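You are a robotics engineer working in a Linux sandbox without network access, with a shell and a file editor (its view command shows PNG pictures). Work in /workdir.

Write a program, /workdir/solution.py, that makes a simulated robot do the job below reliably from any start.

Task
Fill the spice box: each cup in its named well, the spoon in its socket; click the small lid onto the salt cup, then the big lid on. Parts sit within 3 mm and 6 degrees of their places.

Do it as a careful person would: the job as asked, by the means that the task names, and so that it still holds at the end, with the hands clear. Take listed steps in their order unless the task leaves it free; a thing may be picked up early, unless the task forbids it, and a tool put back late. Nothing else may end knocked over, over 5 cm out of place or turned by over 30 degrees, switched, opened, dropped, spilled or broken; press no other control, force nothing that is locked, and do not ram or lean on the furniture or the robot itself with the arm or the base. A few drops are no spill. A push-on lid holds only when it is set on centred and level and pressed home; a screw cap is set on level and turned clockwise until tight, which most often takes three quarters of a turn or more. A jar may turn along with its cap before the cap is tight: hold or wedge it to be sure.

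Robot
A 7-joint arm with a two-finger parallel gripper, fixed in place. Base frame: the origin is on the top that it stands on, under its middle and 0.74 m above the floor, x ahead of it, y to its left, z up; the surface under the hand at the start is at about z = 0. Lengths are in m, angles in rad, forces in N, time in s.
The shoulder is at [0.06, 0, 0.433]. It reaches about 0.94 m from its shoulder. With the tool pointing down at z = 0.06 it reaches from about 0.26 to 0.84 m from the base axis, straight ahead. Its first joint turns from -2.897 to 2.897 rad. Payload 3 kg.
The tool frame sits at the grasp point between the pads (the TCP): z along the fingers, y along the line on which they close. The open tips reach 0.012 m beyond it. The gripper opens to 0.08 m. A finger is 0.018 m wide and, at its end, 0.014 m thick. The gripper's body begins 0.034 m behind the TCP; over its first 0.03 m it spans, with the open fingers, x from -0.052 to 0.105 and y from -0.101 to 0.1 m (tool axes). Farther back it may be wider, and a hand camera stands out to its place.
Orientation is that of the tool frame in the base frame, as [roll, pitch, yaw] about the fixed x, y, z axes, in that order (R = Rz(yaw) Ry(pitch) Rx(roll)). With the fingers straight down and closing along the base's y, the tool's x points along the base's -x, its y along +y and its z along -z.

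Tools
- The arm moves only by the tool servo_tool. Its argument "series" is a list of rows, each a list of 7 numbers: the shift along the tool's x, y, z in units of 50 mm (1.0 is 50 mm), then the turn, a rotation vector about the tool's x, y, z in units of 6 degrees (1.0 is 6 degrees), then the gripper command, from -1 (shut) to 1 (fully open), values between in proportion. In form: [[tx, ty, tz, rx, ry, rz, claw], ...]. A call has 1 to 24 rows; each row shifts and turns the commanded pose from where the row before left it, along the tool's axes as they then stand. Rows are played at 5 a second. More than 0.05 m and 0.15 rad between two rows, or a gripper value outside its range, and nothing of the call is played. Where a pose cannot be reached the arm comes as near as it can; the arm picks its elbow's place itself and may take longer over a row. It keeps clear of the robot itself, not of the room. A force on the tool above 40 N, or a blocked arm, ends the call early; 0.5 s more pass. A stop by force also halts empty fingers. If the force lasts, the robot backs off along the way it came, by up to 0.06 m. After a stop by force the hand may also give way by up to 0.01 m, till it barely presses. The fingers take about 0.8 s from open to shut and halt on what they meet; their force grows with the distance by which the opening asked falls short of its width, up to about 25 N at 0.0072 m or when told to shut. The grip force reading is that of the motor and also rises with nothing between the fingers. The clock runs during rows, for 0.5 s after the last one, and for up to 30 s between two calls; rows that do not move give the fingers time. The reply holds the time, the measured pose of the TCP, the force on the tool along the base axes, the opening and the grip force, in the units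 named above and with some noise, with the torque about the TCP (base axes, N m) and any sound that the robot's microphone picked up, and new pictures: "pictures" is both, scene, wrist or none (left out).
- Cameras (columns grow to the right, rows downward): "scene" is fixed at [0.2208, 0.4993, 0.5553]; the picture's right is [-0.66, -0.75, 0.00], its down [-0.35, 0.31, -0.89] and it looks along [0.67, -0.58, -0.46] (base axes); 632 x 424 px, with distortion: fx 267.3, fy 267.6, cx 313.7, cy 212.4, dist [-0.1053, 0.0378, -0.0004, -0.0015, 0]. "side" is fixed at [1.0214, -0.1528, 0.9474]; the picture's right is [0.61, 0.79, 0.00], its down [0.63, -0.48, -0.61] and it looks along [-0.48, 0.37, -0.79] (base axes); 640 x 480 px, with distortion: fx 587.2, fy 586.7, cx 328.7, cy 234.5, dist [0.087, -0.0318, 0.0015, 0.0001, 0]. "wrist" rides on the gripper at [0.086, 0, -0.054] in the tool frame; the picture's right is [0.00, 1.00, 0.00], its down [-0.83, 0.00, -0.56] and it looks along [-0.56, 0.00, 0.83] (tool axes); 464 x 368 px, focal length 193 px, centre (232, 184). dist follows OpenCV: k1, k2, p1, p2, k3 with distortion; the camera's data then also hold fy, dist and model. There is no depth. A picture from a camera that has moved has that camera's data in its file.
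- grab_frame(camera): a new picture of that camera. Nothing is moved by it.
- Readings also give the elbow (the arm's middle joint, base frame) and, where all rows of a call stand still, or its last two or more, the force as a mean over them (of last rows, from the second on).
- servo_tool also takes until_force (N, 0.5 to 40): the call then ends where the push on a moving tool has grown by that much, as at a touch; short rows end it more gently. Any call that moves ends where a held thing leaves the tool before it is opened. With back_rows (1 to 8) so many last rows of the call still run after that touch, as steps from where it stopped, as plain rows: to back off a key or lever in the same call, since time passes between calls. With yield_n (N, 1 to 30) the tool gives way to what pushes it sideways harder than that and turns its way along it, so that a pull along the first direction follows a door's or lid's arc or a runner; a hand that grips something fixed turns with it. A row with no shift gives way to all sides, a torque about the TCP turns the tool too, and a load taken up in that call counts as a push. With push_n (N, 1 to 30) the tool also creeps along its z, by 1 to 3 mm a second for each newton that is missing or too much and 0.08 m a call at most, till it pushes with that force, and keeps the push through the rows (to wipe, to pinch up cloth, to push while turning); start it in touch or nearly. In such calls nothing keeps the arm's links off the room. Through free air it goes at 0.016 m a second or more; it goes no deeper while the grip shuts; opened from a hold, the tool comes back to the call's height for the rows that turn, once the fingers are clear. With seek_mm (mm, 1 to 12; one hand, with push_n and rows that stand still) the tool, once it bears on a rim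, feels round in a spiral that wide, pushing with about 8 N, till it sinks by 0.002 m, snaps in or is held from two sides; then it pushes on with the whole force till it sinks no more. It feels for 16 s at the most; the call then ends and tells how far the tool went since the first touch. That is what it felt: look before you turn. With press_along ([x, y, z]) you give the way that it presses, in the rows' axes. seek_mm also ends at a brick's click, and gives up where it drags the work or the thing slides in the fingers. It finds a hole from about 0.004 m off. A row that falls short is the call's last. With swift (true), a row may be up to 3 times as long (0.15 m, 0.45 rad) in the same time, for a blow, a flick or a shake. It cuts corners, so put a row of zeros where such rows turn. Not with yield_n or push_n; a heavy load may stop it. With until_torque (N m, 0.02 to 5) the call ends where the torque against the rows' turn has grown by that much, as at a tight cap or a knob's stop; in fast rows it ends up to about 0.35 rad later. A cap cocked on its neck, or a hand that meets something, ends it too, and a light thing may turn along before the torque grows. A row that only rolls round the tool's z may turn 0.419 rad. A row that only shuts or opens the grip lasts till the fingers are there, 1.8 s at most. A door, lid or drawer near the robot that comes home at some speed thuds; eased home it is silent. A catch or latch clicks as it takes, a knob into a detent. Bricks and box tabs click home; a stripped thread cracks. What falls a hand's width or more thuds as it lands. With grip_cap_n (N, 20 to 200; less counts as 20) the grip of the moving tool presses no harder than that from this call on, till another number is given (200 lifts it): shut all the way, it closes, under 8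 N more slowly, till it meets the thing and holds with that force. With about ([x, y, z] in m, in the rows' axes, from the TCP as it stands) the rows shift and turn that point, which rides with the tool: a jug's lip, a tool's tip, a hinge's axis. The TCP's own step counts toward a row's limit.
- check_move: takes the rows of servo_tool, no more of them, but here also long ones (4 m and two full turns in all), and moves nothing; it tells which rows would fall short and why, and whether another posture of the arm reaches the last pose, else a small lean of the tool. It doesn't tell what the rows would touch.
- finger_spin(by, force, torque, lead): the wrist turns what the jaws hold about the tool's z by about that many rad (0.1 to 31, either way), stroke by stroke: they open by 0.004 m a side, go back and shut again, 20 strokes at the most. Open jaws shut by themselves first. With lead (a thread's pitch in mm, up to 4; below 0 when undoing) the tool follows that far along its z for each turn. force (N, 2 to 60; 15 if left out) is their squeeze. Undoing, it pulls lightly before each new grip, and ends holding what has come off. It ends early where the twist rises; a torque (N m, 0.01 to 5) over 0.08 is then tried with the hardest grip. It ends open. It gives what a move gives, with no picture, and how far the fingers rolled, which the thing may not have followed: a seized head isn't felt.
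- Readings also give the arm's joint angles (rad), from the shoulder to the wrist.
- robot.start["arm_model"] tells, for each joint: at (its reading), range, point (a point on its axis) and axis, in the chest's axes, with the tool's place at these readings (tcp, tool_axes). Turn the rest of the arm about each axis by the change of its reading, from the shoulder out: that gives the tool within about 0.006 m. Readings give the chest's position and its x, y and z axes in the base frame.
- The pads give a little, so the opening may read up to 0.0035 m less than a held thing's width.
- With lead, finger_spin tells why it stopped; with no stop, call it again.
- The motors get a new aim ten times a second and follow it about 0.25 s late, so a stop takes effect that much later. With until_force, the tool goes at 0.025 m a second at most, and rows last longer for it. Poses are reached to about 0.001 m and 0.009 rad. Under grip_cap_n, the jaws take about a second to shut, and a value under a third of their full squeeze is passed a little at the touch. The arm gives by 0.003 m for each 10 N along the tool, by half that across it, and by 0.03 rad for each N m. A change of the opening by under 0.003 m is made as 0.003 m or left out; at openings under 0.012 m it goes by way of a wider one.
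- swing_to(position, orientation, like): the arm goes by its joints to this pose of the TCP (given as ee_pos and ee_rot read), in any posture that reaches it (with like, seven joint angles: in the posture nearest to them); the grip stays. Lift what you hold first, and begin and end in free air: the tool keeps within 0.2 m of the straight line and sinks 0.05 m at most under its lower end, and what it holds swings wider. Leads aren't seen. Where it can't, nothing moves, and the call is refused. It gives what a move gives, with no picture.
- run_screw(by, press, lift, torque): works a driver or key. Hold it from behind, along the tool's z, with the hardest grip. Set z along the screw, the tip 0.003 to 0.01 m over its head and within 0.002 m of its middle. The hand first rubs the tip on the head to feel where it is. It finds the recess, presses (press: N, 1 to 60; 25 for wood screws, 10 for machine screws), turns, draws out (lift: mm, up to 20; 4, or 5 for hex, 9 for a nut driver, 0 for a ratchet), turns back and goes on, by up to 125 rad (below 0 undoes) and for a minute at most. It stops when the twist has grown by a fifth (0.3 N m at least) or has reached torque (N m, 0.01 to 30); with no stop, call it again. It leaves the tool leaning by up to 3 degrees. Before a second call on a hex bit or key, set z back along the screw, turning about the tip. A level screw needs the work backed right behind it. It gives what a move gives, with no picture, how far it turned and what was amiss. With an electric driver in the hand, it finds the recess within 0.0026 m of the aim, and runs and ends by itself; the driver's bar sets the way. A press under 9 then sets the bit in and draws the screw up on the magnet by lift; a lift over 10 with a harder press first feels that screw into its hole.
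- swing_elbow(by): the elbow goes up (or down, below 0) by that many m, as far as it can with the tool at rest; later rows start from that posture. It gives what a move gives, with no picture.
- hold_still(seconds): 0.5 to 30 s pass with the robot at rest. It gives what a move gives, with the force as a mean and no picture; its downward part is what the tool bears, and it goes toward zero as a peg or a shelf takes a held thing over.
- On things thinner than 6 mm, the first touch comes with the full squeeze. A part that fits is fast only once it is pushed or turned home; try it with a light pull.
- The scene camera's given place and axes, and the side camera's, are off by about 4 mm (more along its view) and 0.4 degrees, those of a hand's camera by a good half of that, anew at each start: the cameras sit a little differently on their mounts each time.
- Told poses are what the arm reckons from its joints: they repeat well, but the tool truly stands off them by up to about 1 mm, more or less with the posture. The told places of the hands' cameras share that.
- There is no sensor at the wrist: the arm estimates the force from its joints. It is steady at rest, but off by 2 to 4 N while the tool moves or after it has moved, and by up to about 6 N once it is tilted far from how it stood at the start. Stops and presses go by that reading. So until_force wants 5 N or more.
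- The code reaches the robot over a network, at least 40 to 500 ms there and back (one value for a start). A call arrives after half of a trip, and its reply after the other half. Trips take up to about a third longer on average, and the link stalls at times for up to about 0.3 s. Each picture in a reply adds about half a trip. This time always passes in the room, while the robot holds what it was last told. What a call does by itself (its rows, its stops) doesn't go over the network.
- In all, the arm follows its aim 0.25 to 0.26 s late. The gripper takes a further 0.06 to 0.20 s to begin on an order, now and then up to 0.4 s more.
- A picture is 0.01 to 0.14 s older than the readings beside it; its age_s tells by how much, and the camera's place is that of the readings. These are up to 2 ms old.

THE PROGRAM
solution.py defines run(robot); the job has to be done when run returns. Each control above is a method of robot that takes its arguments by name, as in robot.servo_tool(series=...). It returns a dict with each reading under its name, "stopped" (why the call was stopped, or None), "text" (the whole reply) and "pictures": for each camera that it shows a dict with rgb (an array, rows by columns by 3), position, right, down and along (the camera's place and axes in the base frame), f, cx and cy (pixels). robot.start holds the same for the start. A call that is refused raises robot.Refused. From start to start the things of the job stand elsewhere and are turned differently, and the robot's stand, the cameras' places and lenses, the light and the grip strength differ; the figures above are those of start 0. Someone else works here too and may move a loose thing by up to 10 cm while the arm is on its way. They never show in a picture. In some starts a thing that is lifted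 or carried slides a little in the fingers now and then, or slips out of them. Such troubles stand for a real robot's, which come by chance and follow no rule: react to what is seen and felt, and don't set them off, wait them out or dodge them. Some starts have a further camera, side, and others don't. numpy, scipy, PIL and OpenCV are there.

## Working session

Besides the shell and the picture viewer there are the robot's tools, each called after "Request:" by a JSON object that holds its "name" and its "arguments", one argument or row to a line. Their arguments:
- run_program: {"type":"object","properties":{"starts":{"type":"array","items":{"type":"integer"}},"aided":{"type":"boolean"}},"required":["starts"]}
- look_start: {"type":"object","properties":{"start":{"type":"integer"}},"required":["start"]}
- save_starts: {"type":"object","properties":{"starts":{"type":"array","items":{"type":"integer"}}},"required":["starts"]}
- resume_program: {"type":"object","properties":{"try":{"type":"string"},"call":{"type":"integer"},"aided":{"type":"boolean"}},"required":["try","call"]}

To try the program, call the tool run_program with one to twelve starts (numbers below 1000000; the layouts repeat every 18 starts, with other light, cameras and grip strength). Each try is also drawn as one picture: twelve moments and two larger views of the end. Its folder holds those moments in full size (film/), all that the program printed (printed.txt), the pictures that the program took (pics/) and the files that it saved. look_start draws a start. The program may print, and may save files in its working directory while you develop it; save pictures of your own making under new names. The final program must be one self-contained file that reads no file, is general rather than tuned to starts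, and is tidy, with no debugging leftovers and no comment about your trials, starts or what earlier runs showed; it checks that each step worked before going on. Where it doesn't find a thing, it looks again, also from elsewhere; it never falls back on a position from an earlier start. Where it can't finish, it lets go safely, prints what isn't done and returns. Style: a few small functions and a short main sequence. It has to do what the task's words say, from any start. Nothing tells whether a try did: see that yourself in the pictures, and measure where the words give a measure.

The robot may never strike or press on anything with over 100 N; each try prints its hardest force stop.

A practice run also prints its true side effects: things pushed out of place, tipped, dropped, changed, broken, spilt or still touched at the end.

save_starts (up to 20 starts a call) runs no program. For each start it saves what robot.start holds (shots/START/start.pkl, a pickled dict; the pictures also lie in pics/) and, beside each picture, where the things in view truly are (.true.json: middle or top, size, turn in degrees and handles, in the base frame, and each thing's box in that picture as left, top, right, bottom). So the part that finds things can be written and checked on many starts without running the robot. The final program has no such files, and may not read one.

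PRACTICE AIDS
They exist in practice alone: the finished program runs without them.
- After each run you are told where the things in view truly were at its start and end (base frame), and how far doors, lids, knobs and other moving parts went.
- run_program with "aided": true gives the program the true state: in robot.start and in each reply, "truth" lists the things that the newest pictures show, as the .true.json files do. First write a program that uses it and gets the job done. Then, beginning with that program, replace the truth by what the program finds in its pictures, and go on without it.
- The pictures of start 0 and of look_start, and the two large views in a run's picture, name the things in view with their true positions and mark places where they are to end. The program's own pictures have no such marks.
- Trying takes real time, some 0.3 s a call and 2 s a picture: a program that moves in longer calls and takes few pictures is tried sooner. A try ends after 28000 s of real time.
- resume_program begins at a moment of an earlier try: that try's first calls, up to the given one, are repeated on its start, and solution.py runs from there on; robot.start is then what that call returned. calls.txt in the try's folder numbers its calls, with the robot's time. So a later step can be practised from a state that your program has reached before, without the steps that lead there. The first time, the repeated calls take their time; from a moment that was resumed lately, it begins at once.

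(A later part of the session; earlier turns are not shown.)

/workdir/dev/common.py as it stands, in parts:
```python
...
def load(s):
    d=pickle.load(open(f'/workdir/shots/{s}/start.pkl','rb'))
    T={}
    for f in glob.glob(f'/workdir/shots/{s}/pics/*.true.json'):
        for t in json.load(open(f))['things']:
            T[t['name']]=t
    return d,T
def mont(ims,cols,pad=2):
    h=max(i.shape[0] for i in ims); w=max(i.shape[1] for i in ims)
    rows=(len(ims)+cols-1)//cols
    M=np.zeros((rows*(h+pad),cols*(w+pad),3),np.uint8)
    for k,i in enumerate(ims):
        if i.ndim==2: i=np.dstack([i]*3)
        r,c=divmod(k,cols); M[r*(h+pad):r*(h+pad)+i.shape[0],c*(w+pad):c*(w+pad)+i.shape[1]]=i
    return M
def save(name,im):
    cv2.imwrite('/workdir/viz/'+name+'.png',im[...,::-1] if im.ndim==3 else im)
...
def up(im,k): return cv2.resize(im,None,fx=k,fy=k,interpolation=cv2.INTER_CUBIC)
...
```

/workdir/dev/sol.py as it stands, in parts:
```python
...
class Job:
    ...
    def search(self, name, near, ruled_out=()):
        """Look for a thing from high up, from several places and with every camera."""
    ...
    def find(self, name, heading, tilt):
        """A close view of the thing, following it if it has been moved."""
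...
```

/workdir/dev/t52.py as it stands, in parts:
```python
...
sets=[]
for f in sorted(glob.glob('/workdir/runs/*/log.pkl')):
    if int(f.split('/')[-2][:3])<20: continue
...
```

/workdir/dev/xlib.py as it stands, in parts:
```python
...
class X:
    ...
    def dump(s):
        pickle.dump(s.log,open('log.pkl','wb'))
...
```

View /workdir/runs/053_start5026/film.png

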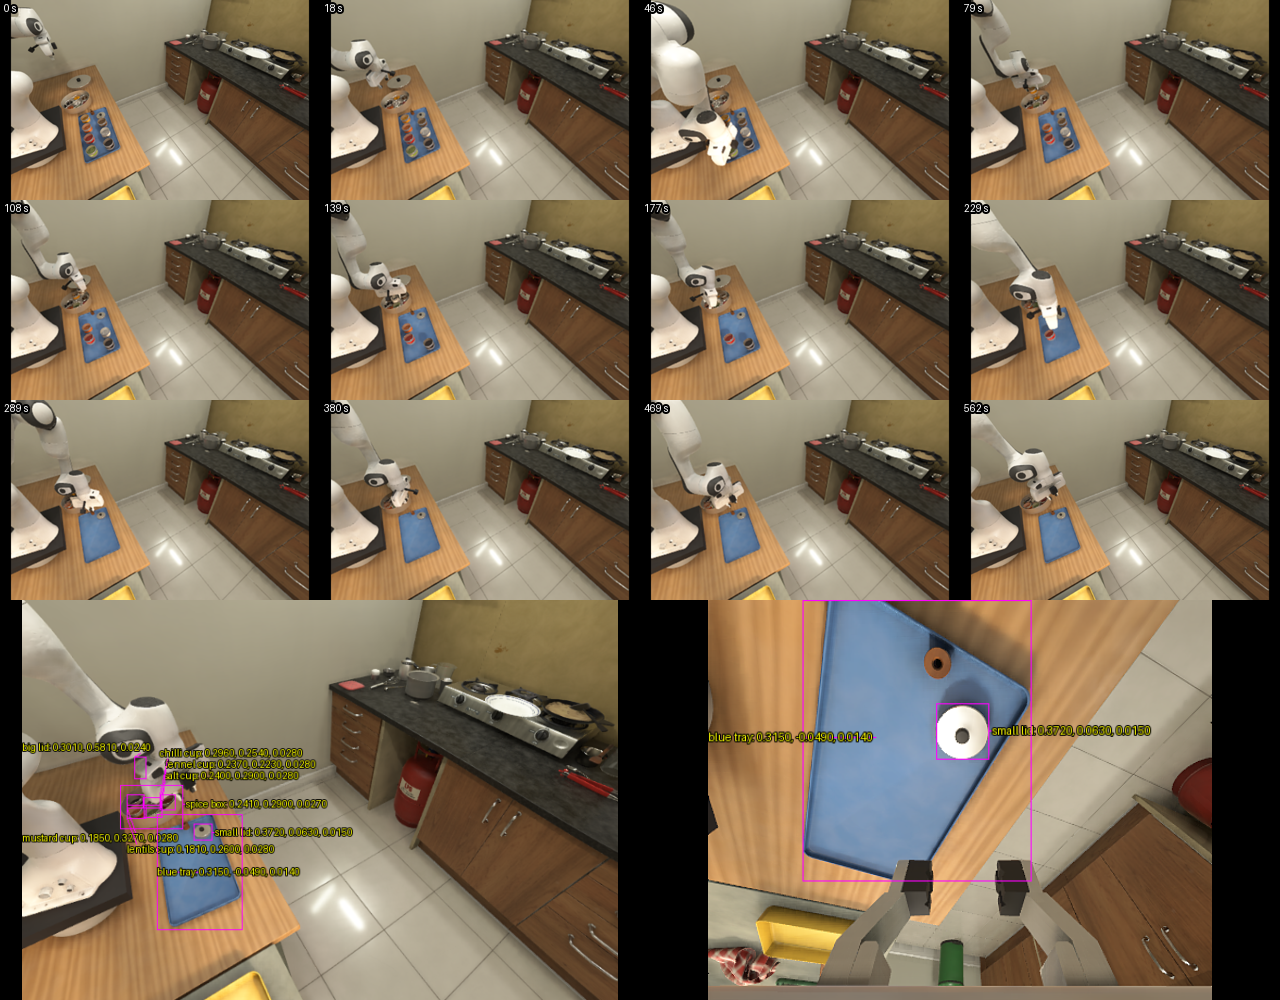

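```bash
cd /workdir; ls runs/053_start5026/pics | grep png | tr '\n' ' '; echo; sed -n 120,295p runs/053_start5026/calls.txt | tr '\n' ';' | sed 's/ s servo_tool//g'; echo; cat dev/mk.sh; cat dev/res.py; cat dev/wrap.py | head -120; cat runs/053_start5026/pics/004_wrist.json
```

```text
000_scene.png 000_side.png 000_wrist.png 001_scene.png 002_side.png 004_wrist.png 007_wrist.png 009_wrist.png 012_wrist.png 014_wrist.png 017_wrist.png 020_wrist.png 024_wrist.png 027_wrist.png 035_wrist.png 042_wrist.png 045_wrist.png 053_wrist.png 060_wrist.png 063_wrist.png 071_wrist.png 078_wrist.png 081_wrist.png 088_wrist.png 102_wrist.png 105_wrist.png 112_wrist.png 119_wrist.png 121_wrist.png 130_wrist.png 138_wrist.png 144_wrist.png 148_wrist.png 150_wrist.png 158_wrist.png 176_wrist.png 178_wrist.png 180_wrist.png 182_wrist.png 189_wrist.png 211_wrist.png 214_wrist.png 216_wrist.png 218_wrist.png 220_wrist.png 224_wrist.png 226_wrist.png 228_wrist.png 230_wrist.png 234_wrist.png 236_wrist.png 238_wrist.png 240_wrist.png 242_wrist.png 245_wrist.png 248_wrist.png 250_wrist.png 260_wrist.png 262_wrist.png 266_wrist.png 268_wrist.png 270_wrist.png 272_wrist.png 274_wrist.png 276_wrist.png 280_wrist.png 282_wrist.png 284_wrist.png 286_wrist.png 288_wrist.png 291_wrist.png 293_wrist.png 296_wrist.png 299_wrist.png 301_wrist.png 304_wrist.png 306_wrist.png 308_wrist.png 310_wrist.png 312_wrist.png 322_wrist.png 324_wrist.png 327_wrist.png 329_wrist.png 331_wrist.png 334_wrist.png 336_wrist.png 338_wrist.png 
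120 230.5;121 231.8;122 232.5;123 234.5;124 236.8;125 238.5;126 240.3;127 245.7;128 246.8;129 247.6;130 249.9;131 251.5;132 252.5;133 253.3;134 255.1;135 256.1;136 257.3;137 258.8;138 259.5;139 260.3;140 262.3;141 263.3;142 264.2;143 269.9 s swing_to;144 273.9;145 274.6;146 276.7;147 277.5;148 278.7;149 279.5;150 280.9;151 281.7;152 285.7;153 287.9;154 288.9;155 290.5;156 293.4;157 294.1;158 295.6;159 297.1;160 298.1;161 298.9;162 300.4;163 301.4;164 302.1;165 303.7;166 304.7;167 305.4;168 307.0;169 308.0;170 308.8;171 310.3;172 311.3;173 312.2;174 313.8;175 314.8;176 315.8;177 317.1;178 317.9;179 321.8;180 322.6;181 326.3;182 327.1;183 329.0;184 329.7;185 331.7;186 332.4;187 338.0;188 342.1;189 342.9;190 346.9;191 347.7;192 350.6;193 351.3;194 354.0;195 354.8;196 360.3;197 361.4;198 362.2;199 365.3;200 366.1;201 370.7;202 371.5;203 376.9;204 377.6;205 378.9;206 379.7;207 384.6;208 385.4;209 390.9;210 392.7;211 393.5;212 394.7;213 395.5;214 399.9;215 402.1;216 403.2;217 404.4;218 405.4;219 408.8;220 412.3 s swing_to;221 414.5;222 415.3;223 417.0;224 417.7;225 423.2;226 424.4;227 425.2;228 428.2;229 429.0;230 433.7;231 434.5;232 437.9;233 438.7;234 440.4;235 441.2;236 445.1;237 445.8;238 451.3;239 452.5;240 453.3;241 456.4;242 457.1;243 461.8;244 462.6;245 466.1;246 466.8;247 468.6;248 469.3;249 473.2;250 474.0;251 476.2;252 477.0;253 479.3;254 480.1;255 480.8;256 486.3;257 487.5;258 488.3;259 491.4;260 492.1;261 497.0;262 497.8;263 501.4;264 502.2;265 505.4;266 506.2;267 511.7;268 512.5;269 513.9;270 514.7;271 517.5;272 519.7;273 520.8;274 522.0;275 523.0;276 526.8;277 529.2 s swing_to;278 531.4;279 532.2;280 533.9;281 534.6;282 540.1;283 541.3;284 542.1;285 545.1;286 545.9;287 550.6;288 551.4;289 554.8;290 555.6;291 557.3;292 558.0;293 559.5;294 560.3;295 561.5;
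#!/bin/sh
cat /workdir/dev/sol.py /workdir/dev/wrap.py | sed "s/^_DROP = {}  #DROP/_DROP = dict($1)/" > /workdir/solution.py
python3 -m py_compile /workdir/solution.py
import sys, pickle
# res.py RUN START CALL BODYFILE : build solution.py that resumes with the job state of that call
run,s,call,body=int(sys.argv[1]),int(sys.argv[2]),int(sys.argv[3]),open(sys.argv[4]).read()
L=pickle.load(open(f'/workdir/runs/{run:03d}_start{s}/log.pkl','rb'))
e=[e for e in L if e['n']<=call and 'where' in e][-1]
st=dict(where={k:list(map(float,v)) for k,v in e['where'].items()},yaw=float(e['yaw']),angles={k:float(v) for k,v in e['angles'].items()},placed=e['placed'],mount=list(map(float,e['mount'])))
names=list(L[0]['pictures'])
src=open('sol.py').read()+open('wrap.py').read().replace("_DROP = {}  #DROP","_DROP = dict(%s)"%(sys.argv[5] if len(sys.argv)>5 else ""))+f'''
def _run(robot):
    st={st!r}
    robot.start=dict(robot.start,pictures=dict.fromkeys({names!r}))
    job=Job(robot); _S["job"]=job; arm=job.arm
    job.where={{k:np.array(v) for k,v in st["where"].items()}}; job.box_yaw=st["yaw"]; job.angles=st["angles"]; job.placed=st["placed"]; arm.mount=np.array(st["mount"])
'''+''.join('    '+l+'\n' for l in body.splitlines())
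src=src.replace('_RNG = np.random.default_rng(int(robot.start["pictures"]["wrist"]["rgb"].sum()))','_RNG = np.random.default_rng(%s)'%(sys.argv[6] if len(sys.argv)>6 else 0))
open('/workdir/solution.py','w').write(src)


# ================= development wrapper =================
import pickle as _pk, traceback as _tb
np.set_printoptions(precision=4, suppress=True, linewidth=220)
_f = open("dbg.txt", "w")
_LOG, _TR, _S = [], {}, {"tag": "", "job": None, "t": 0, "sup": 0}
_DROP = {}  #DROP
_N = {**{n: n + " cup" for n in SPICES}, "spoon": "spice spoon", "box": "spice box", "small lid": "small lid", "big lid": "big lid"}
def _P(*a): print("%6.1f" % _S["t"], *a, file=_f, flush=True)
class _Proxy:
    def __init__(s, r):
        s.r = r; s.start = dict(r.start, pictures={k: v for k, v in r.start["pictures"].items() if k != "side" or not _DROP.get("noside")}); s.Refused = r.Refused; s.n = 0; s.note(r.start, "start", {})
    def note(s, rep, what, kw):
        _S["t"] = rep.get("t", _S["t"])
        for t in rep.get("truth", []):
            old = _TR.get(t["name"])
            if old and t["name"] in _N.values() and max(t["foot_top_z"][0], old["foot_top_z"][0]) < 0.0045 and np.linalg.norm(np.subtract(old["centre"], t["centre"])) > 0.004: _P("  MOVED", t["name"], old["centre"], t["centre"])
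            _TR[t["name"]] = t
        j = _S["job"]
        e = {k: v for k, v in rep.items() if k not in ("text", "truth", "arm_model")}
        e.update(what=what, tag=_S["tag"], n=s.n, opts={k: v for k, v in kw.items() if k != "series"})
        if j: e["pose"] = j.arm.pose.copy()
        if rep.get("pictures"):
            e["truth"] = dict(_TR)
            if j: e.update(where=dict(j.where), yaw=j.box_yaw, angles=dict(j.angles), placed=list(j.placed), mount=j.arm.mount.copy(), pose=j.arm.pose.copy(), held=j.arm.load and _S.get('part'))
        _LOG.append(e)
        if rep.get("stopped") and "row's line" not in rep["stopped"]: _P("  STOP", rep["stopped"][:90], rep["ee_pos"])
        if rep.get("heard"): _P("  heard", rep["heard"])
        return rep
    def __getattr__(s, name):
        def call(**kw):
            s.n += 1
            if _S["t"] > _DROP.get("tmax", 1800): raise RuntimeError("time")
            if name == "servo_tool" and _S.get("force") and _S["tag"].startswith("seat") and len(kw["series"]) > 3:
                _S["force"] = False; rows = kw["series"]; k = int(_RNG.integers(len(rows) // 4 + 1, min(len(rows), 21)))
                claw = min(rows[0][6] + (_S["job"].arm.load.width + 0.016) / 0.04, 1.0)
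                kw["series"] = rows[:k] + [r[:6] + [claw] for r in (rows[k:k + 1] + [[0.0] * 7] * 6)[:min(4, 24 - k)]]
                _P("  FORCED drop at row", k, "of", len(rows))
            return s.note(getattr(s.r, name)(**kw), name, kw)
        return call
def _err(name, p):
    t = _TR.get(_N[name])
    return "" if t is None else "err %s" % ((np.array(p[:2]) - t["centre"][:2]) * 1000).round(1)
def _hook(cls, name, after=None, tag=False):
    old = getattr(cls, name)
    def new(self, *a, **k):
        prev = _S["tag"]
        if isinstance(self, Job): _S["job"] = self
        if tag: _S["tag"] = (prev + "/" if prev else "") + name + " " + (a[0] if a and isinstance(a[0], str) else "")
        try: out = old(self, *a, **k)
        finally: _S["tag"] = prev
        if after: after(self, a, out)
        return out
    setattr(cls, name, new)
_d = lambda p: "%s h%+.0f t%+.0f r%.3f" % (p[:3].round(4), np.degrees(p[3] - bearing(p)), np.degrees(p[4]), apart(p, SHOULDER))
_hook(Job, "survey", lambda s, a, o: _P("SURVEY", {n: round(np.degrees(v + s.box_yaw)) for n, v in s.angles.items()}), True)
_hook(Job, "calibrate", lambda s, a, o: _P("mount", (s.arm.mount[:3] * 1000).round(2), np.degrees(s.arm.mount[3:]).round(2), _err("box", s.where["box"])))
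_hook(Job, "search", lambda s, a, o: _P("  SEARCH", a[0], s.where[a[0]]), True)
_hook(Job, "measure_box", lambda s, a, o: _P("  fullbox"), True)
_hook(Job, "refit_box", lambda s, a, o: _P("  box", "ok" if o else "FAILED", s.where["box"][:2], "%.2f" % np.degrees(s.box_yaw), _err("box", s.where["box"]), "sup %.2f" % _S["sup"]))
_hook(Job, "measure_part", lambda s, a, o: _P("PART", a[0], s.where[a[0]], _err(a[0], s.where[a[0]]), "yaw %.0f" % np.degrees(s.spoon_yaw) if a[0] == "spoon" else "sup %.2f" % _S["sup"]), True)
_hook(Job, "pick", lambda s, a, o: _P("  pick", "ok" if o is not None else "FAILED", _d(a[1]), "off", o if o is None else (o * 1000).round(1), "gap %.4f" % s.arm.reply["finger_gap"]), True)
_hook(Job, "seat", lambda s, a, o: _P("  seat", "ok" if o else "FAILED", _d(a[1])), True)
_hook(Job, "poke", lambda s, a, o: _P("    poke", "ok" if o else "miss", ((s.arm.measured()[0] - a[1][:3]) * 1000).round(1)))
_hook(Job, "draw_nearer", lambda s, a, o: _P("  drawn r %.3f" % apart(s.where[a[0]], SHOULDER)), True)
_hook(Job, "seen_in_place", lambda s, a, o: _P("  in_place", "ok" if o else "FAILED", "sup %.2f" % _S["sup"], _TR.get(_N[a[0]], {}).get("centre"), _TR.get(_N[a[0]], {}).get("tilt")), True)
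_hook(Job, "set_down", lambda s, a, o: _P("  SETDOWN", _d(a[0])), True)
_hook(Arm, "straighten", lambda s, a, o: _P("  STRAIGHT", np.round(s.reply["joint angles"], 1)))
_hook(Job, "plan_aside", lambda s, a, o: _P("  ASIDE", _d(o[0]), "->", _d(o[1])))
_si = Stuck.__init__
def _stuck(self, *a): _si(self, *a); _P("  STUCK", *a)
Stuck.__init__ = _stuck
_hook(Job, "rescue", lambda s, a, o: _P("  RESCUED", a[0], o), True)
_hook(Arm, "take_measured", lambda s, a, o: _P("  resync", _d(s.pose), np.round(s.reply["joint angles"], 1)) if _S["job"] else None)
_fit, _stray, _bring = fit, locate_stray, Job.bring
def fit(*a, **k):
    out = _fit(*a, **k); _S["sup"] = out[1]; return out
def _stray_line(tag, name, c, ax):
    t = _TR.get(_N[name], {"centre": [0, 0, 0]}); off = {CUP: -0.0215, SMALL_LID: 0.001, BIG_LID: 0.004}[KINDS[name]]
    _P("  " + tag, name, c, "err", ((c + off * ax - t["centre"]) * 1000).round(0), "lean %.0f true %s" % (np.degrees(np.arccos(min(ax[2], 1))), t.get("tilt")))
def locate_stray(views, name, *a):
    out = _stray(views, name, *a); _stray_line("stray %.2f" % out[0], name, out[1], out[2]); return out
_hook(Job, "locate", lambda s, a, o: _stray_line("STRAY", a[0], *o), True)
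def bring(self, name, attempt):
    _S["part"] = name; _S["force"] = attempt == 0 and _RNG.random() < _DROP.get(name, _DROP.get("cup", 0) if name in SPICES else 0)
    if attempt == 0 and name in _DROP.get("tip", ()):
        self.measure_part(name); p = self.where[name]; obs = self.obstacles(name); best = None
        for t0, t1 in ((30, -55), (-45, 40), (15, -70), (0, -70)):
            c, g = best_pose(at(p, 0.042), HEADINGS, [t0 * DEG], CUP.opening, obs, 0.012, _RNG.uniform(-1.5, 2.5))
            for spot in self.free_spots(name) + [p]:
                c2, r = best_pose(at(spot, 0.04), HEADINGS, [t1 * DEG], CUP.opening, obs, 0.04, _RNG.uniform(-1.5, 2.5))
                c2 += 3 * _RNG.random()
                if c + c2 < np.inf and (best is None or c + c2 < best[0]): best = (c + c2, g, r)
        if best and self.pick(name, best[1]) is not None:
            self.vacant.append((p, CUP)); self.set_down(best[2]); _P("  FORCED tip", name); raise Lost(best[2][:3])
    return _bring(self, name, attempt)
Job.bring = bring
_seat = Job.seat
def seat(self, name, *a):
    if name != "big lid" and _RNG.random() < _DROP.get("box", 0):
        d, t = polar(_RNG.uniform(0.01, 0.09), _RNG.uniform(0, 7)), _RNG.uniform(-1, 1) * _RNG.choice([0.2, 3])
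        self.where["box"] = self.where["box"] + d; self.box_yaw += t; _P("  FAKED box", d, np.degrees(t))
    return _seat(self, name, *a)
Job.seat = seat
_run = run
def run(robot):
    global _RNG
    _RNG = np.random.default_rng(int(robot.start["pictures"]["wrist"]["rgb"].sum()))
    try: _run(_Proxy(robot))
    except Exception:
        _P(_tb.format_exc()); print(_tb.format_exc()[-400:])
    finally: _pk.dump(_LOG, open("log.pkl", "wb"))
{"position": [0.1854, 0.3182, 0.2615], "right": [0.4789, 0.8778, -0.001], "down": [0.7249, -0.3948, 0.5647], "along": [0.4953, -0.2711, -0.8254], "f": 193.1, "cx": 232.0, "cy": 184.0, "age_s": 0.041}
```

```bash
cd /workdir; cat > dev/sheet.py <<'E'
import sys,cv2,numpy as np
d=sys.argv[1]; ns=sys.argv[3:]
ims=[]
for n in ns:
    im=cv2.imread(f'{d}/pics/{int(n):03d}_wrist.png'); cv2.putText(im,n,(5,20),0,0.7,(0,255,255),2); ims.append(im)
while len(ims)%3: ims.append(np.zeros_like(ims[0]))
cv2.imwrite(sys.argv[2],np.vstack([np.hstack(ims[i:i+3]) for i in range(0,len(ims),3)]))
E
python3 dev/sheet.py runs/053_start5026 /tmp/a.png 148 150 158 176 178 180 182 189 211; for n in 158 176 178 180 182 189 211; do cat runs/053_start5026/pics/${n}_wrist.json; echo; done
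```

```text
{"position": [0.3638, 0.2126, 0.1734], "right": [-0.5365, -0.8438, 0.0006], "down": [-0.7706, 0.4903, 0.4073], "along": [-0.3439, 0.2181, -0.9134], "f": 193.1, "cx": 232.0, "cy": 184.0, "age_s": 0.04}
{"position": [0.357, 0.2166, 0.2381], "right": [-0.5436, -0.8394, 0.0], "down": [-0.6947, 0.4499, 0.5612], "along": [-0.4711, 0.3051, -0.8277], "f": 193.1, "cx": 232.0, "cy": 184.0, "age_s": 0.021}
{"position": [0.3929, 0.0897, 0.1799], "right": [-0.5436, -0.8393, 0.0002], "down": [-0.6951, 0.4503, 0.5604], "along": [-0.4704, 0.3045, -0.8282], "f": 193.1, "cx": 232.0, "cy": 184.0, "age_s": 0.027}
{"position": [0.3859, 0.1016, 0.1789], "right": [-0.5433, -0.8395, 0.0002], "down": [-0.6951, 0.4499, 0.5607], "along": [-0.4708, 0.3045, -0.828], "f": 193.1, "cx": 232.0, "cy": 184.0, "age_s": 0.029}
{"position": [0.3589, 0.1402, 0.1785], "right": [-0.5436, -0.8394, 0.0001], "down": [-0.6951, 0.4502, 0.5605], "along": [-0.4706, 0.3047, -0.8281], "f": 193.1, "cx": 232.0, "cy": 184.0, "age_s": 0.021}
{"position": [0.156, 0.2109, 0.1657], "right": [-0.9989, 0.0484, 0.0021], "down": [0.0434, 0.8722, 0.4873], "along": [0.0217, 0.4868, -0.8733], "f": 193.1, "cx": 232.0, "cy": 184.0, "age_s": 0.035}
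{"position": [0.1559, 0.2259, 0.2183], "right": [-0.9989, 0.0486, 0.0032], "down": [0.042, 0.8277, 0.5596], "along": [0.0245, 0.5591, -0.8288], "f": 193.1, "cx": 232.0, "cy": 184.0, "age_s": 0.032}
```

View /tmp/a.png

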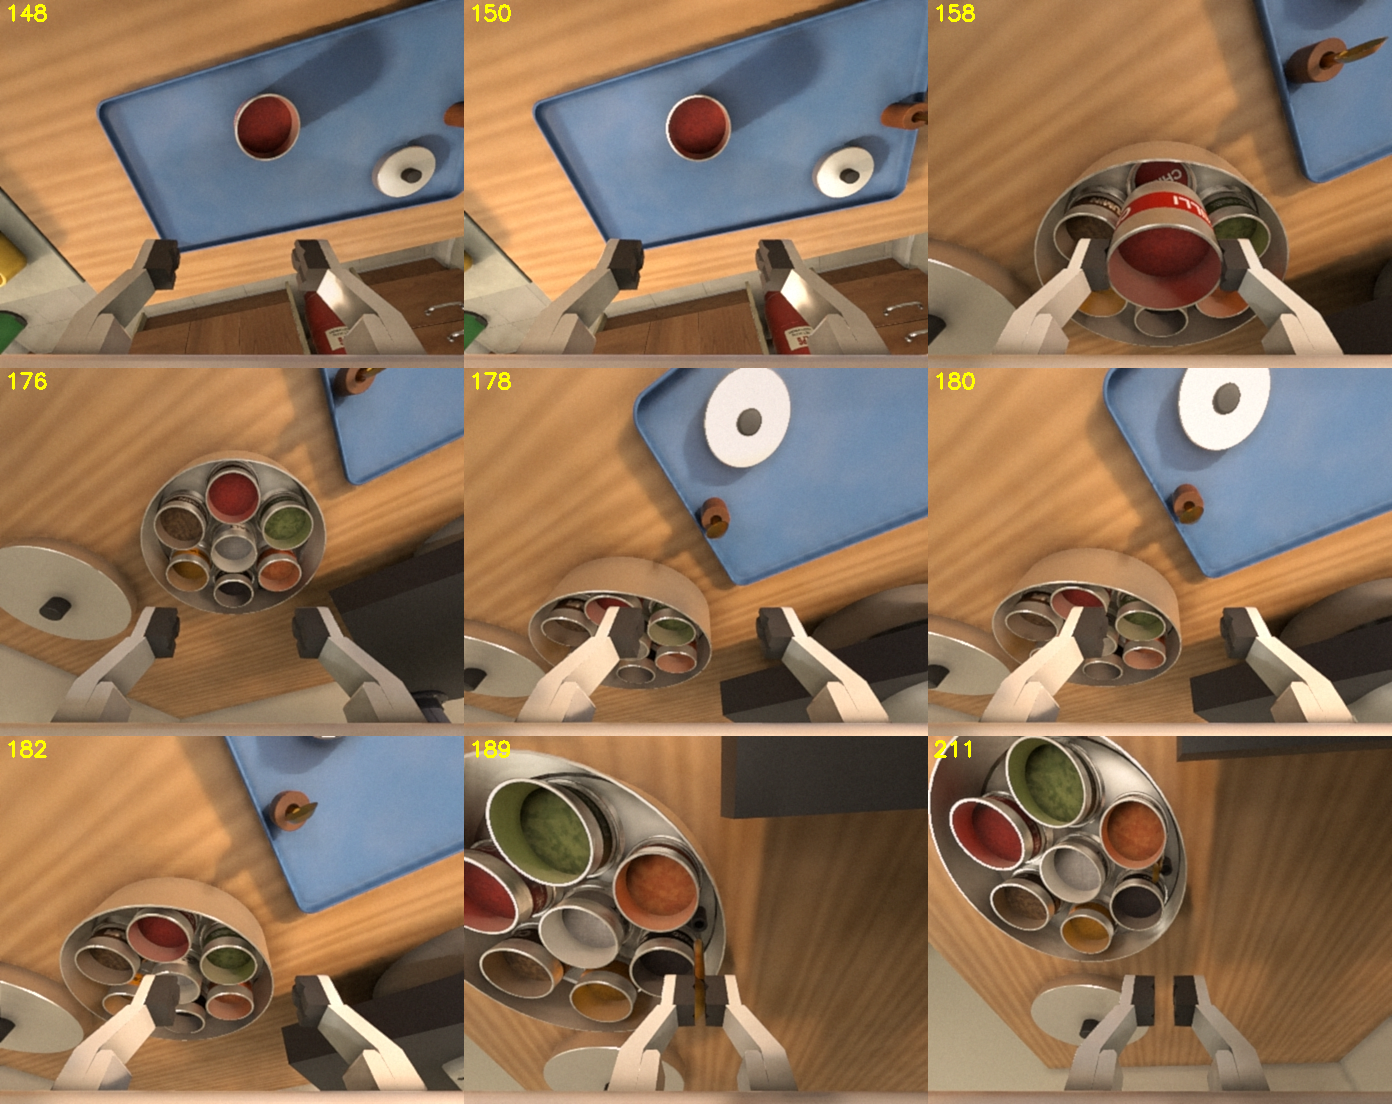

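```bash
cd /workdir; python3 - <<'E'
import cv2,numpy as np
d='runs/053_start5026/pics/'
def crop(n,x,y,w=110,s=4):
    im=cv2.imread(d+f'{n}_wrist.png'); c=im[max(y-w//2,0):y+w//2,max(x-w//2,0):x+w//2]
    c=cv2.resize(c,(w*s,w*s),interpolation=cv2.INTER_CUBIC); c=(255*(c/255.)**0.7).astype(np.uint8); cv2.putText(c,str(n),(5,20),0,0.7,(0,255,255),2); return c
ims=[crop(182,290,75),crop(189,232,235,150,3)[:440,:440],crop(211,232,135),crop(214,232,125),crop(216,232,125),crop(220,232,125)]
cv2.imwrite('/tmp/a.png',np.vstack([np.hstack(ims[:3]),np.hstack(ims[3:])]))
E
sed -n 150,185p runs/053_start5026/calls.txt | tr '\n' ';' | sed 's/ s servo_tool//g'
```

```text
150 280.9;151 281.7;152 285.7;153 287.9;154 288.9;155 290.5;156 293.4;157 294.1;158 295.6;159 297.1;160 298.1;161 298.9;162 300.4;163 301.4;164 302.1;165 303.7;166 304.7;167 305.4;168 307.0;169 308.0;170 308.8;171 310.3;172 311.3;173 312.2;174 313.8;175 314.8;176 315.8;177 317.1;178 317.9;179 321.8;180 322.6;181 326.3;182 327.1;183 329.0;184 329.7;185 331.7;
```

View /tmp/a.png

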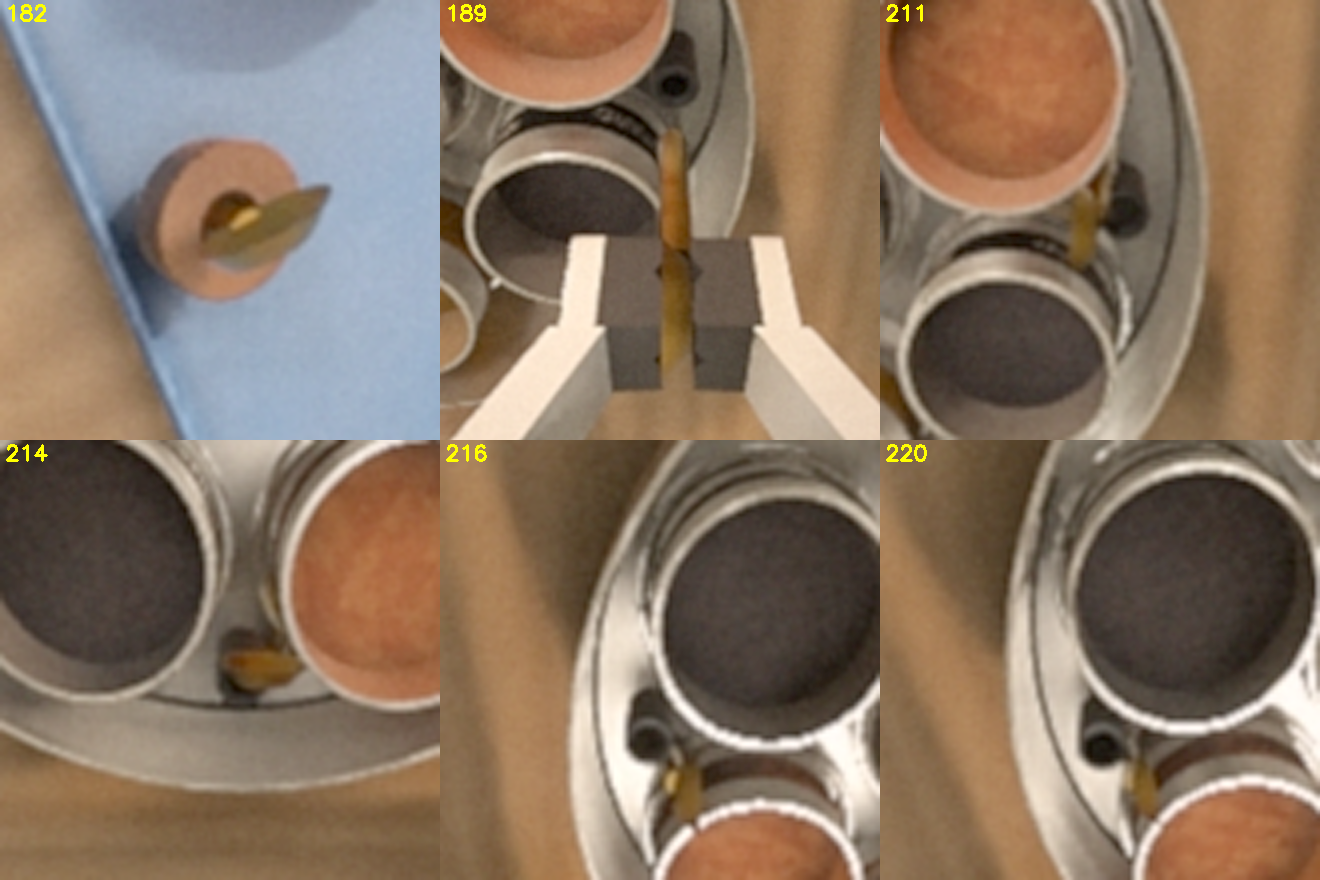

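```bash
cd /workdir; sh dev/mk.sh ""; cat dev/common.py | head -40; cat dev/chk.py
```

```text
import pickle,json,os,glob
import numpy as np, cv2
def load(s):
    d=pickle.load(open(f'/workdir/shots/{s}/start.pkl','rb'))
    T={}
    for f in glob.glob(f'/workdir/shots/{s}/pics/*.true.json'):
        for t in json.load(open(f))['things']:
            T[t['name']]=t
    return d,T
def mont(ims,cols,pad=2):
    h=max(i.shape[0] for i in ims); w=max(i.shape[1] for i in ims)
    rows=(len(ims)+cols-1)//cols
    M=np.zeros((rows*(h+pad),cols*(w+pad),3),np.uint8)
    for k,i in enumerate(ims):
        if i.ndim==2: i=np.dstack([i]*3)
        r,c=divmod(k,cols); M[r*(h+pad):r*(h+pad)+i.shape[0],c*(w+pad):c*(w+pad)+i.shape[1]]=i
    return M
def save(name,im):
    cv2.imwrite('/workdir/viz/'+name+'.png',im[...,::-1] if im.ndim==3 else im)
def rlog(run): return pickle.load(open(glob.glob(f'/workdir/runs/{run:03d}_*/log.pkl')[0],'rb'))
def up(im,k): return cv2.resize(im,None,fx=k,fy=k,interpolation=cv2.INTER_CUBIC)
def proj(c,P):
    P=np.asarray(P,float); d=P-c['position']
    z=d@c['along']; x=d@c['right']/z; y=d@c['down']/z
    if c.get('dist') is not None:
        k1,k2,p1,p2,k3=c['dist']; r2=x*x+y*y; g=1+r2*(k1+r2*(k2+r2*k3))
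        x,y=x*g+2*p1*x*y+p2*(r2+2*x*x), y*g+p1*(r2+2*y*y)+2*p2*x*y
    return np.stack([c['f']*x+c['cx'],c.get('fy',c['f'])*y+c['cy']],-1)
def ray(c,u,v):
    p=np.array([[[u,v]]],float)
    K=np.array([[c['f'],0,c['cx']],[0,c.get('fy',c['f']),c['cy']],[0,0,1]])
    x,y=cv2.undistortPoints(p,K,np.array(c.get('dist',np.zeros(5)),float))[0,0]
    d=x*c['right']+y*c['down']+c['along']; return d/np.linalg.norm(d)
def onz(c,u,v,z):
    d=ray(c,u,v); return c['position']+d*(z-c['position'][2])/d[2]
def tri(obs):
    A=np.zeros((3,3));b=np.zeros(3)
    for c,u,v in obs:
        d=ray(c,u,v);M=np.eye(3)-np.outer(d,d);A+=M;b+=M@c['position']
    return np.linalg.solve(A,b)
# each part's last seen true place against its place in the box (as the box stood in the same picture)
from common import *
import sys
G={'salt cup':(0,0,.028),'turmeric cup':(.0667,0,.028),'mustard cup':(.0667,60,.028),'lentils cup':(.0667,120,.028),'fennel cup':(.0667,180,.028),'chilli cup':(.0667,240,.028),'cumin cup':(.0667,300,.028),'spice spoon':(.0857,90,.034),'small lid':(0,0,.053),'big lid':(0,0,.068)}
n=0; worst=[]
for r in sys.argv[1:]:
  for d in sorted(glob.glob(f'/workdir/runs/{r}_*/log.pkl')):
    L=[e for e in pickle.load(open(d,'rb')) if 'truth' in e]; n+=1
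    before=[e for e in L if e['tag'].startswith('measure_box')][-1]['truth']; out={}
    for k,(o,a,z) in G.items():
        T=L[-1]['truth'] if k=='big lid' else before; b=T['spice box']; a=np.radians(a+b['yaw'])
        out[k]=np.linalg.norm(np.array(T[k]['centre'])-[b['centre'][0]+o*np.cos(a),b['centre'][1]+o*np.sin(a),z])*1000
    k=max(out,key=out.get); worst.append((round(out[k],1),k,d.split('/')[-2]))
print(n,[(float(a),b,c) for a,b,c in sorted(worst)[::-1][:5]])
```

Request:
{"name": "run_program", "arguments": {
  "starts": [5026],
  "aided": true
}}

```text
start 5026: the program ran to its end; ended at 390 s after 217 calls; force stops 0; side effects: none; picture: runs/054_start5026/film.png
truly, at the start (base frame, m): spice box middle [0.244, 0.29, 0.027], turned 87.0 degrees; salt cup middle [0.359, -0.106, 0.026], turned 87.0 degrees; turmeric cup middle [0.273, 0.069, 0.026], turned 87.0 degrees; mustard cup middle [0.354, -0.191, 0.026], turned 87.0 degrees; lentils cup middle [0.268, -0.015, 0.026], turned 87.0 degrees; fennel cup middle [0.258, -0.185, 0.026], turned 87.0 degrees; chilli cup middle [0.263, -0.1, 0.026], turned 87.0 degrees; cumin cup middle [0.364, -0.021, 0.026], turned 87.0 degrees; spice spoon middle [0.324, 0.117, 0.032], turned 87.0 degrees; small lid middle [0.371, 0.064, 0.015], turned 87.0 degrees; big lid middle [0.301, 0.581, 0.024], turned 64.0 degrees
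truly, at the end (base frame, m): spice box middle [0.245, 0.289, 0.027], turned 88.0 degrees; salt cup middle [0.244, 0.289, 0.028], turned 162.0 degrees; turmeric cup middle [0.247, 0.355, 0.028], turned 142.0 degrees; mustard cup middle [0.188, 0.325, 0.028], turned 124.0 degrees; lentils cup middle [0.185, 0.257, 0.028], turned 152.0 degrees; fennel cup middle [0.242, 0.221, 0.028], turned -178.0 degrees; chilli cup middle [0.302, 0.253, 0.028], turned -113.0 degrees; cumin cup middle [0.304, 0.32, 0.028], turned 142.0 degrees; spice spoon middle [0.158, 0.292, 0.034], turned 90.0 degrees; small lid middle [0.244, 0.289, 0.053], turned 131.0 degrees; big lid middle [0.245, 0.289, 0.068], turned 54.0 degrees; blue tray middle [0.315, -0.049, 0.014], turned 86.0 degrees
```

```bash
cd /workdir; cp dev/sol.py solution.py; grep -v "^ *[0-9.]* *box ok" runs/054_start5026/dbg.txt | cut -c1-150 | tail -62; grep -n "" runs/053_start5026/calls.txt | sed -n 150,152p
```

```text
  88.6   in_place ok sup 1.00 [0.247, 0.355, 0.028] 0
  95.5 PART cumin [ 0.3642 -0.0212  0.0474] err [ 0.2 -0.2] sup 1.00
 103.6   pick ok [ 0.3642 -0.0212  0.0449] h-33 t+0 r0.305 off [0.2 0.  2.9] gap 0.0532
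 112.1     poke ok [ 0.  -0.4 -0.4]
 114.2   seat ok [0.3042 0.3206 0.047 ] h-35 t+0 r0.403
 116.8   in_place ok sup 1.00 [0.304, 0.319, 0.028] 0
 122.8 PART salt [ 0.3591 -0.1063  0.0474] err [ 0.1 -0.3] sup 1.00
 130.7   pick ok [ 0.3591 -0.1063  0.0449] h+17 t+0 r0.317 off [0.3 0.  1.9] gap 0.0536
 139.7     poke ok [ 0.2  0.  -0.5]
 142.0   seat ok [0.2458 0.2891 0.047 ] h+16 t+0 r0.344
 144.6   in_place ok sup 0.93 [0.245, 0.288, 0.028] 0
 151.1 PART lentils [ 0.2685 -0.016   0.0474] err [ 0.5 -1. ] sup 1.00
 159.0   pick ok [ 0.2685 -0.016   0.0475] h-38 t-25 r0.209 off [0.1 0.  0.2] gap 0.0524
 166.7     poke miss [ 0.1 -0.1  8.6]
 169.9     poke miss [0.5 0.3 8.7]
 173.1     poke miss [ 1.  -0.   9.5]
 176.3     poke miss [0.8 0.3 8.7]
 179.5     poke miss [ 0.5 -0.3  9.6]
 182.8     poke miss [0.9 1.2 8.9]
 183.8   seat FAILED [0.1865 0.2579 0.0496] h-46 t-25 r0.287
 192.0   SETDOWN [ 0.2685 -0.016   0.0475] h-38 t-25 r0.209
 195.5 PART lentils [ 0.2692 -0.0159  0.0473] err [0.2 0.1] sup 1.00
 203.2   pick ok [ 0.2692 -0.0159  0.0474] h-38 t-25 r0.210 off [-0.1  0.  -0.4] gap 0.0517
 211.3     poke ok [ 0.5 -0.6 -0.2]
 213.9   seat ok [0.1854 0.2578 0.0496] h-47 t-25 r0.287
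 216.7   in_place ok sup 1.00 [0.185, 0.258, 0.028] 0
 222.1 PART chilli [ 0.2635 -0.1007  0.0474] err [ 0.5 -0.7] sup 1.00
 229.6   pick ok [ 0.2635 -0.1007  0.046 ] h+14 t-10 r0.227 off [0.1 0.  1.4] gap 0.0524
 240.7     poke miss [ 0.1 -0.4  9.2]
 244.3     poke ok [ 0.1  0.  -0.3]
 246.4   seat ok [0.3009 0.2531 0.048 ] h+101 t-10 r0.349
 249.0   in_place ok sup 0.99 [0.302, 0.253, 0.028] 0
 254.3 PART mustard [ 0.3544 -0.1911  0.0474] err [ 0.4 -0.1] sup 1.00
 256.4   MOVED mustard cup [0.354, -0.191, 0.026] [0.328, -0.142, 0.026]
 259.0   MOVED mustard cup [0.328, -0.142, 0.026] [0.311, -0.109, 0.026]
 262.8   pick FAILED [ 0.3544 -0.1911  0.0449] h+81 t+0 r0.351 off None gap 0.0638
 272.7   SEARCH mustard [ 0.3107 -0.1093  0.0474]
 278.6 PART mustard [ 0.3112 -0.1092  0.0474] err [ 0.2 -0.2] sup 1.00
 286.5   pick ok [ 0.3112 -0.1092  0.0449] h+136 t+0 r0.274 off [-0.2  0.   1.4] gap 0.0532
 295.8     poke ok [-0.5  0.3 -0.4]
 298.0   seat ok [0.1891 0.3241 0.047 ] h+79 t+0 r0.349
 300.5   in_place ok sup 1.00 [0.188, 0.325, 0.028] 0
 308.4 PART spoon [0.3283 0.1184 0.028 ] err [4.3 1.4] yaw 67
 317.2   pick ok [0.3283 0.1184 0.0505] h+43 t-5 r0.293 off [ -0.4   0.  -22.8] gap 0.0046
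 323.8     poke miss [-0.5  0.4  8.4]
 327.2     poke ok [-0.8  1.1  5.2]
 329.2   seat ok [0.1591 0.2925 0.0675] h+17 t-5 r0.309
 331.3   in_place ok sup 0.90 [0.158, 0.291, 0.034] 0
 335.7 PART small lid [0.3724 0.0622 0.014 ] err [ 0.4 -0.8] sup 0.98
 343.5   pick ok [0.3724 0.0622 0.028 ] h+17 t+0 r0.319 off [ -0.1   0.  -14.4] gap 0.0144
 350.6   heard snap
 351.9     poke ok [ 0.6 -0.3 -1.2]
 354.3   seat ok [0.2445 0.2884 0.066 ] h+15 t+0 r0.342
 356.6   in_place ok sup 1.00 [0.244, 0.288, 0.053] 0
 360.5   drawn r 0.633
 364.4   fullbox
 368.5 PART big lid [0.3017 0.5806 0.02  ] err [ 0.7 -0.4] sup 1.00
 376.4   pick ok [0.3017 0.5806 0.043 ] h+15 t+0 r0.629 off [ -0.    0.  -23.2] gap 0.0312
 382.8   heard snap
 384.0     poke ok [-0.   0.4 -0.8]
 386.8   seat ok [0.245  0.2885 0.087 ] h+15 t+0 r0.343
 389.3   in_place ok sup 1.00 [0.245, 0.289, 0.068] 0
150:150 280.9 s servo_tool
151:151 281.7 s servo_tool
152:152 285.7 s servo_tool
```

```bash
cd /workdir/dev; cat > t70.py <<'E'
from common import *
import re
rows=[]
for d in sorted(glob.glob('/workdir/runs/*/log.pkl')):
    r=int(d.split('/')[-2][:3])
    if r<20: continue
    try: L=pickle.load(open(d,'rb'))
    except Exception: continue
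    P=[e for e in L if e['tag'].startswith('measure_part spoon') and e.get('pictures') and 'wrist' in e['pictures']]
    H=[e for e in L if e['tag']=='seat spoon' and e.get('pictures') and 'wrist' in e['pictures']]
    if not P or not H: continue
    txt=open(d.replace('log.pkl','dbg.txt')).read()
    seg=txt[txt.find('PART spoon'):]; seg=seg[:seg.find('PART small') if 'PART small' in seg else None]
    P=[e for e in P if e['n']<H[0]['n']]
    if not P: continue
    e=P[-1]; c=e['pictures']['wrist']; T=e['truth'].get('spice spoon')
    m=re.search(r'PART spoon \[(.*?)\] (?:err \[(.*?)\])? ?yaw (\S+)',seg)
    if not m: continue
    w=np.array(m.group(1).split(),float)
    off=np.array(c['position'][:2])-(T['centre'][:2] if T else w[:2])
    err=np.array(m.group(2).split(),float) if m.group(2) else np.full(2,np.nan)
    ye=(float(m.group(3))-T['yaw']+90)%180-90 if T else np.nan
    rows.append(dict(d=d.split('/')[-2],lay=int(d.split('start')[-1].split('/')[0])%18,off=np.linalg.norm(off)*1000,err=err,ye=ye,miss=seg.count('poke miss'),hover=H[0],look=e,seg=seg,looks=P))
pickle.dump(rows,open('spoons.pkl','wb'))
print(len(rows))
for r in rows:
    if r['off']>15 or r['miss'] or np.linalg.norm(r['err'])>2 or abs(r['ye'])>6: print(r['d'],r['lay'],'off %.0f'%r['off'],r['err'],'ye %.0f'%r['ye'],'miss',r['miss'])
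ok=[r for r in rows if r['off']<15]
print('overhead',len(ok),np.nanstd([r['err'] for r in ok],0),np.nanstd([r['ye'] for r in ok]))
E
python3 t70.py
```

```text
161
022_start29 11 off 4 [2.  0.9] ye 1 miss 0
025_start36 0 off 3 [ 2.3 -0.1] ye 8 miss 0
026_start6 6 off 5 [ 2.4 -0.5] ye 2 miss 0
027_start4 4 off 44 [4.4 2.1] ye -17 miss 1
028_start103 13 off 5 [-0.3 -0.5] ye -7 miss 0
028_start108 0 off 4 [2.1 0.2] ye 4 miss 0
029_start112 4 off 43 [2.9 0.8] ye -25 miss 0
029_start115 7 off 6 [ 1.6 -1.8] ye 2 miss 0
033_start126 0 off 5 [ 1.7 -1.2] ye 1 miss 0
033_start218 2 off 3 [2.2 0.7] ye 3 miss 0
034_start130 4 off 44 [3.2 1.1] ye -24 miss 1
034_start133 7 off 5 [ 0.9 -2. ] ye 2 miss 0
035_start144 0 off 7 [ 2.  -2.2] ye 1 miss 0
035_start148 4 off 43 [3.7 1.2] ye -22 miss 1
035_start151 7 off 5 [ 2.1 -2.2] ye 8 miss 0
036_start154 10 off 6 [ 2.5 -0.5] ye 6 miss 0
037_start166 4 off 44 [4.4 0.8] ye -24 miss 0
037_start175 13 off 5 [-1.   0.1] ye -7 miss 0
038_start184 4 off 44 [3.8 1.5] ye -23 miss 6
040_start306 0 off 5 [ 2.2 -0.3] ye -1 miss 0
040_start331 7 off 5 [ 1.7 -1.6] ye -1 miss 0
045_start402 6 off 5 [ 1.6 -1.3] ye 1 miss 0
045_start403 7 off 6 [ 1.5 -1.9] ye 4 miss 0
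045_start409 13 off 5 [-1.  -0.4] ye -8 miss 0
048_start421 7 off 5 [ 1.  -1.8] ye 7 miss 0
048_start426 12 off 4 [-0.6  0.4] ye -7 miss 0
049_start418 4 off 43 [4.5 1.4] ye -29 miss 1
050_start432 0 off 5 [ 1.9 -0.5] ye -7 miss 0
050_start435 3 off 3 [-0.3  2. ] ye -5 miss 0
050_start439 7 off 5 [ 1.4 -1.8] ye 5 miss 0
054_start5026 4 off 43 [4.3 1.4] ye -20 miss 1
overhead 153 [0.9854 0.7834] 3.1693348937394483
```

```bash
cd /workdir/dev; cat > t71.py <<'E'
from common import *
R=pickle.load(open('spoons.pkl','rb'))
R=sorted(R,key=lambda r:(-r['miss'],-r['off']))
ims=[]
for r in R[:12]+R[12::4][:36]:
    im=r['hover']['pictures']['wrist']['rgb'][165:245,212:252]
    im=up((255*(im/255.)**0.75).astype(np.uint8),3).copy()
    cv2.putText(im,r['d'].split('start')[1]+' m%d'%r['miss'],(2,12),0,0.4,(255,255,0),1)
    cv2.line(im,(0,(205-165)*3),(20,(205-165)*3),(0,255,0),1)
    ims.append(im)
save('tips',mont(ims,12))
print(R[0]['hover']['truth']['spice spoon'])
E
python3 t71.py
```

```text
{'name': 'spice spoon', 'centre': [0.157, 0.289, 0.086], 'size': [0.02, 0.006, 0.055], 'yaw': 88.0, 'tilt': 1, 'foot_top_z': [0.059, 0.114]}
```

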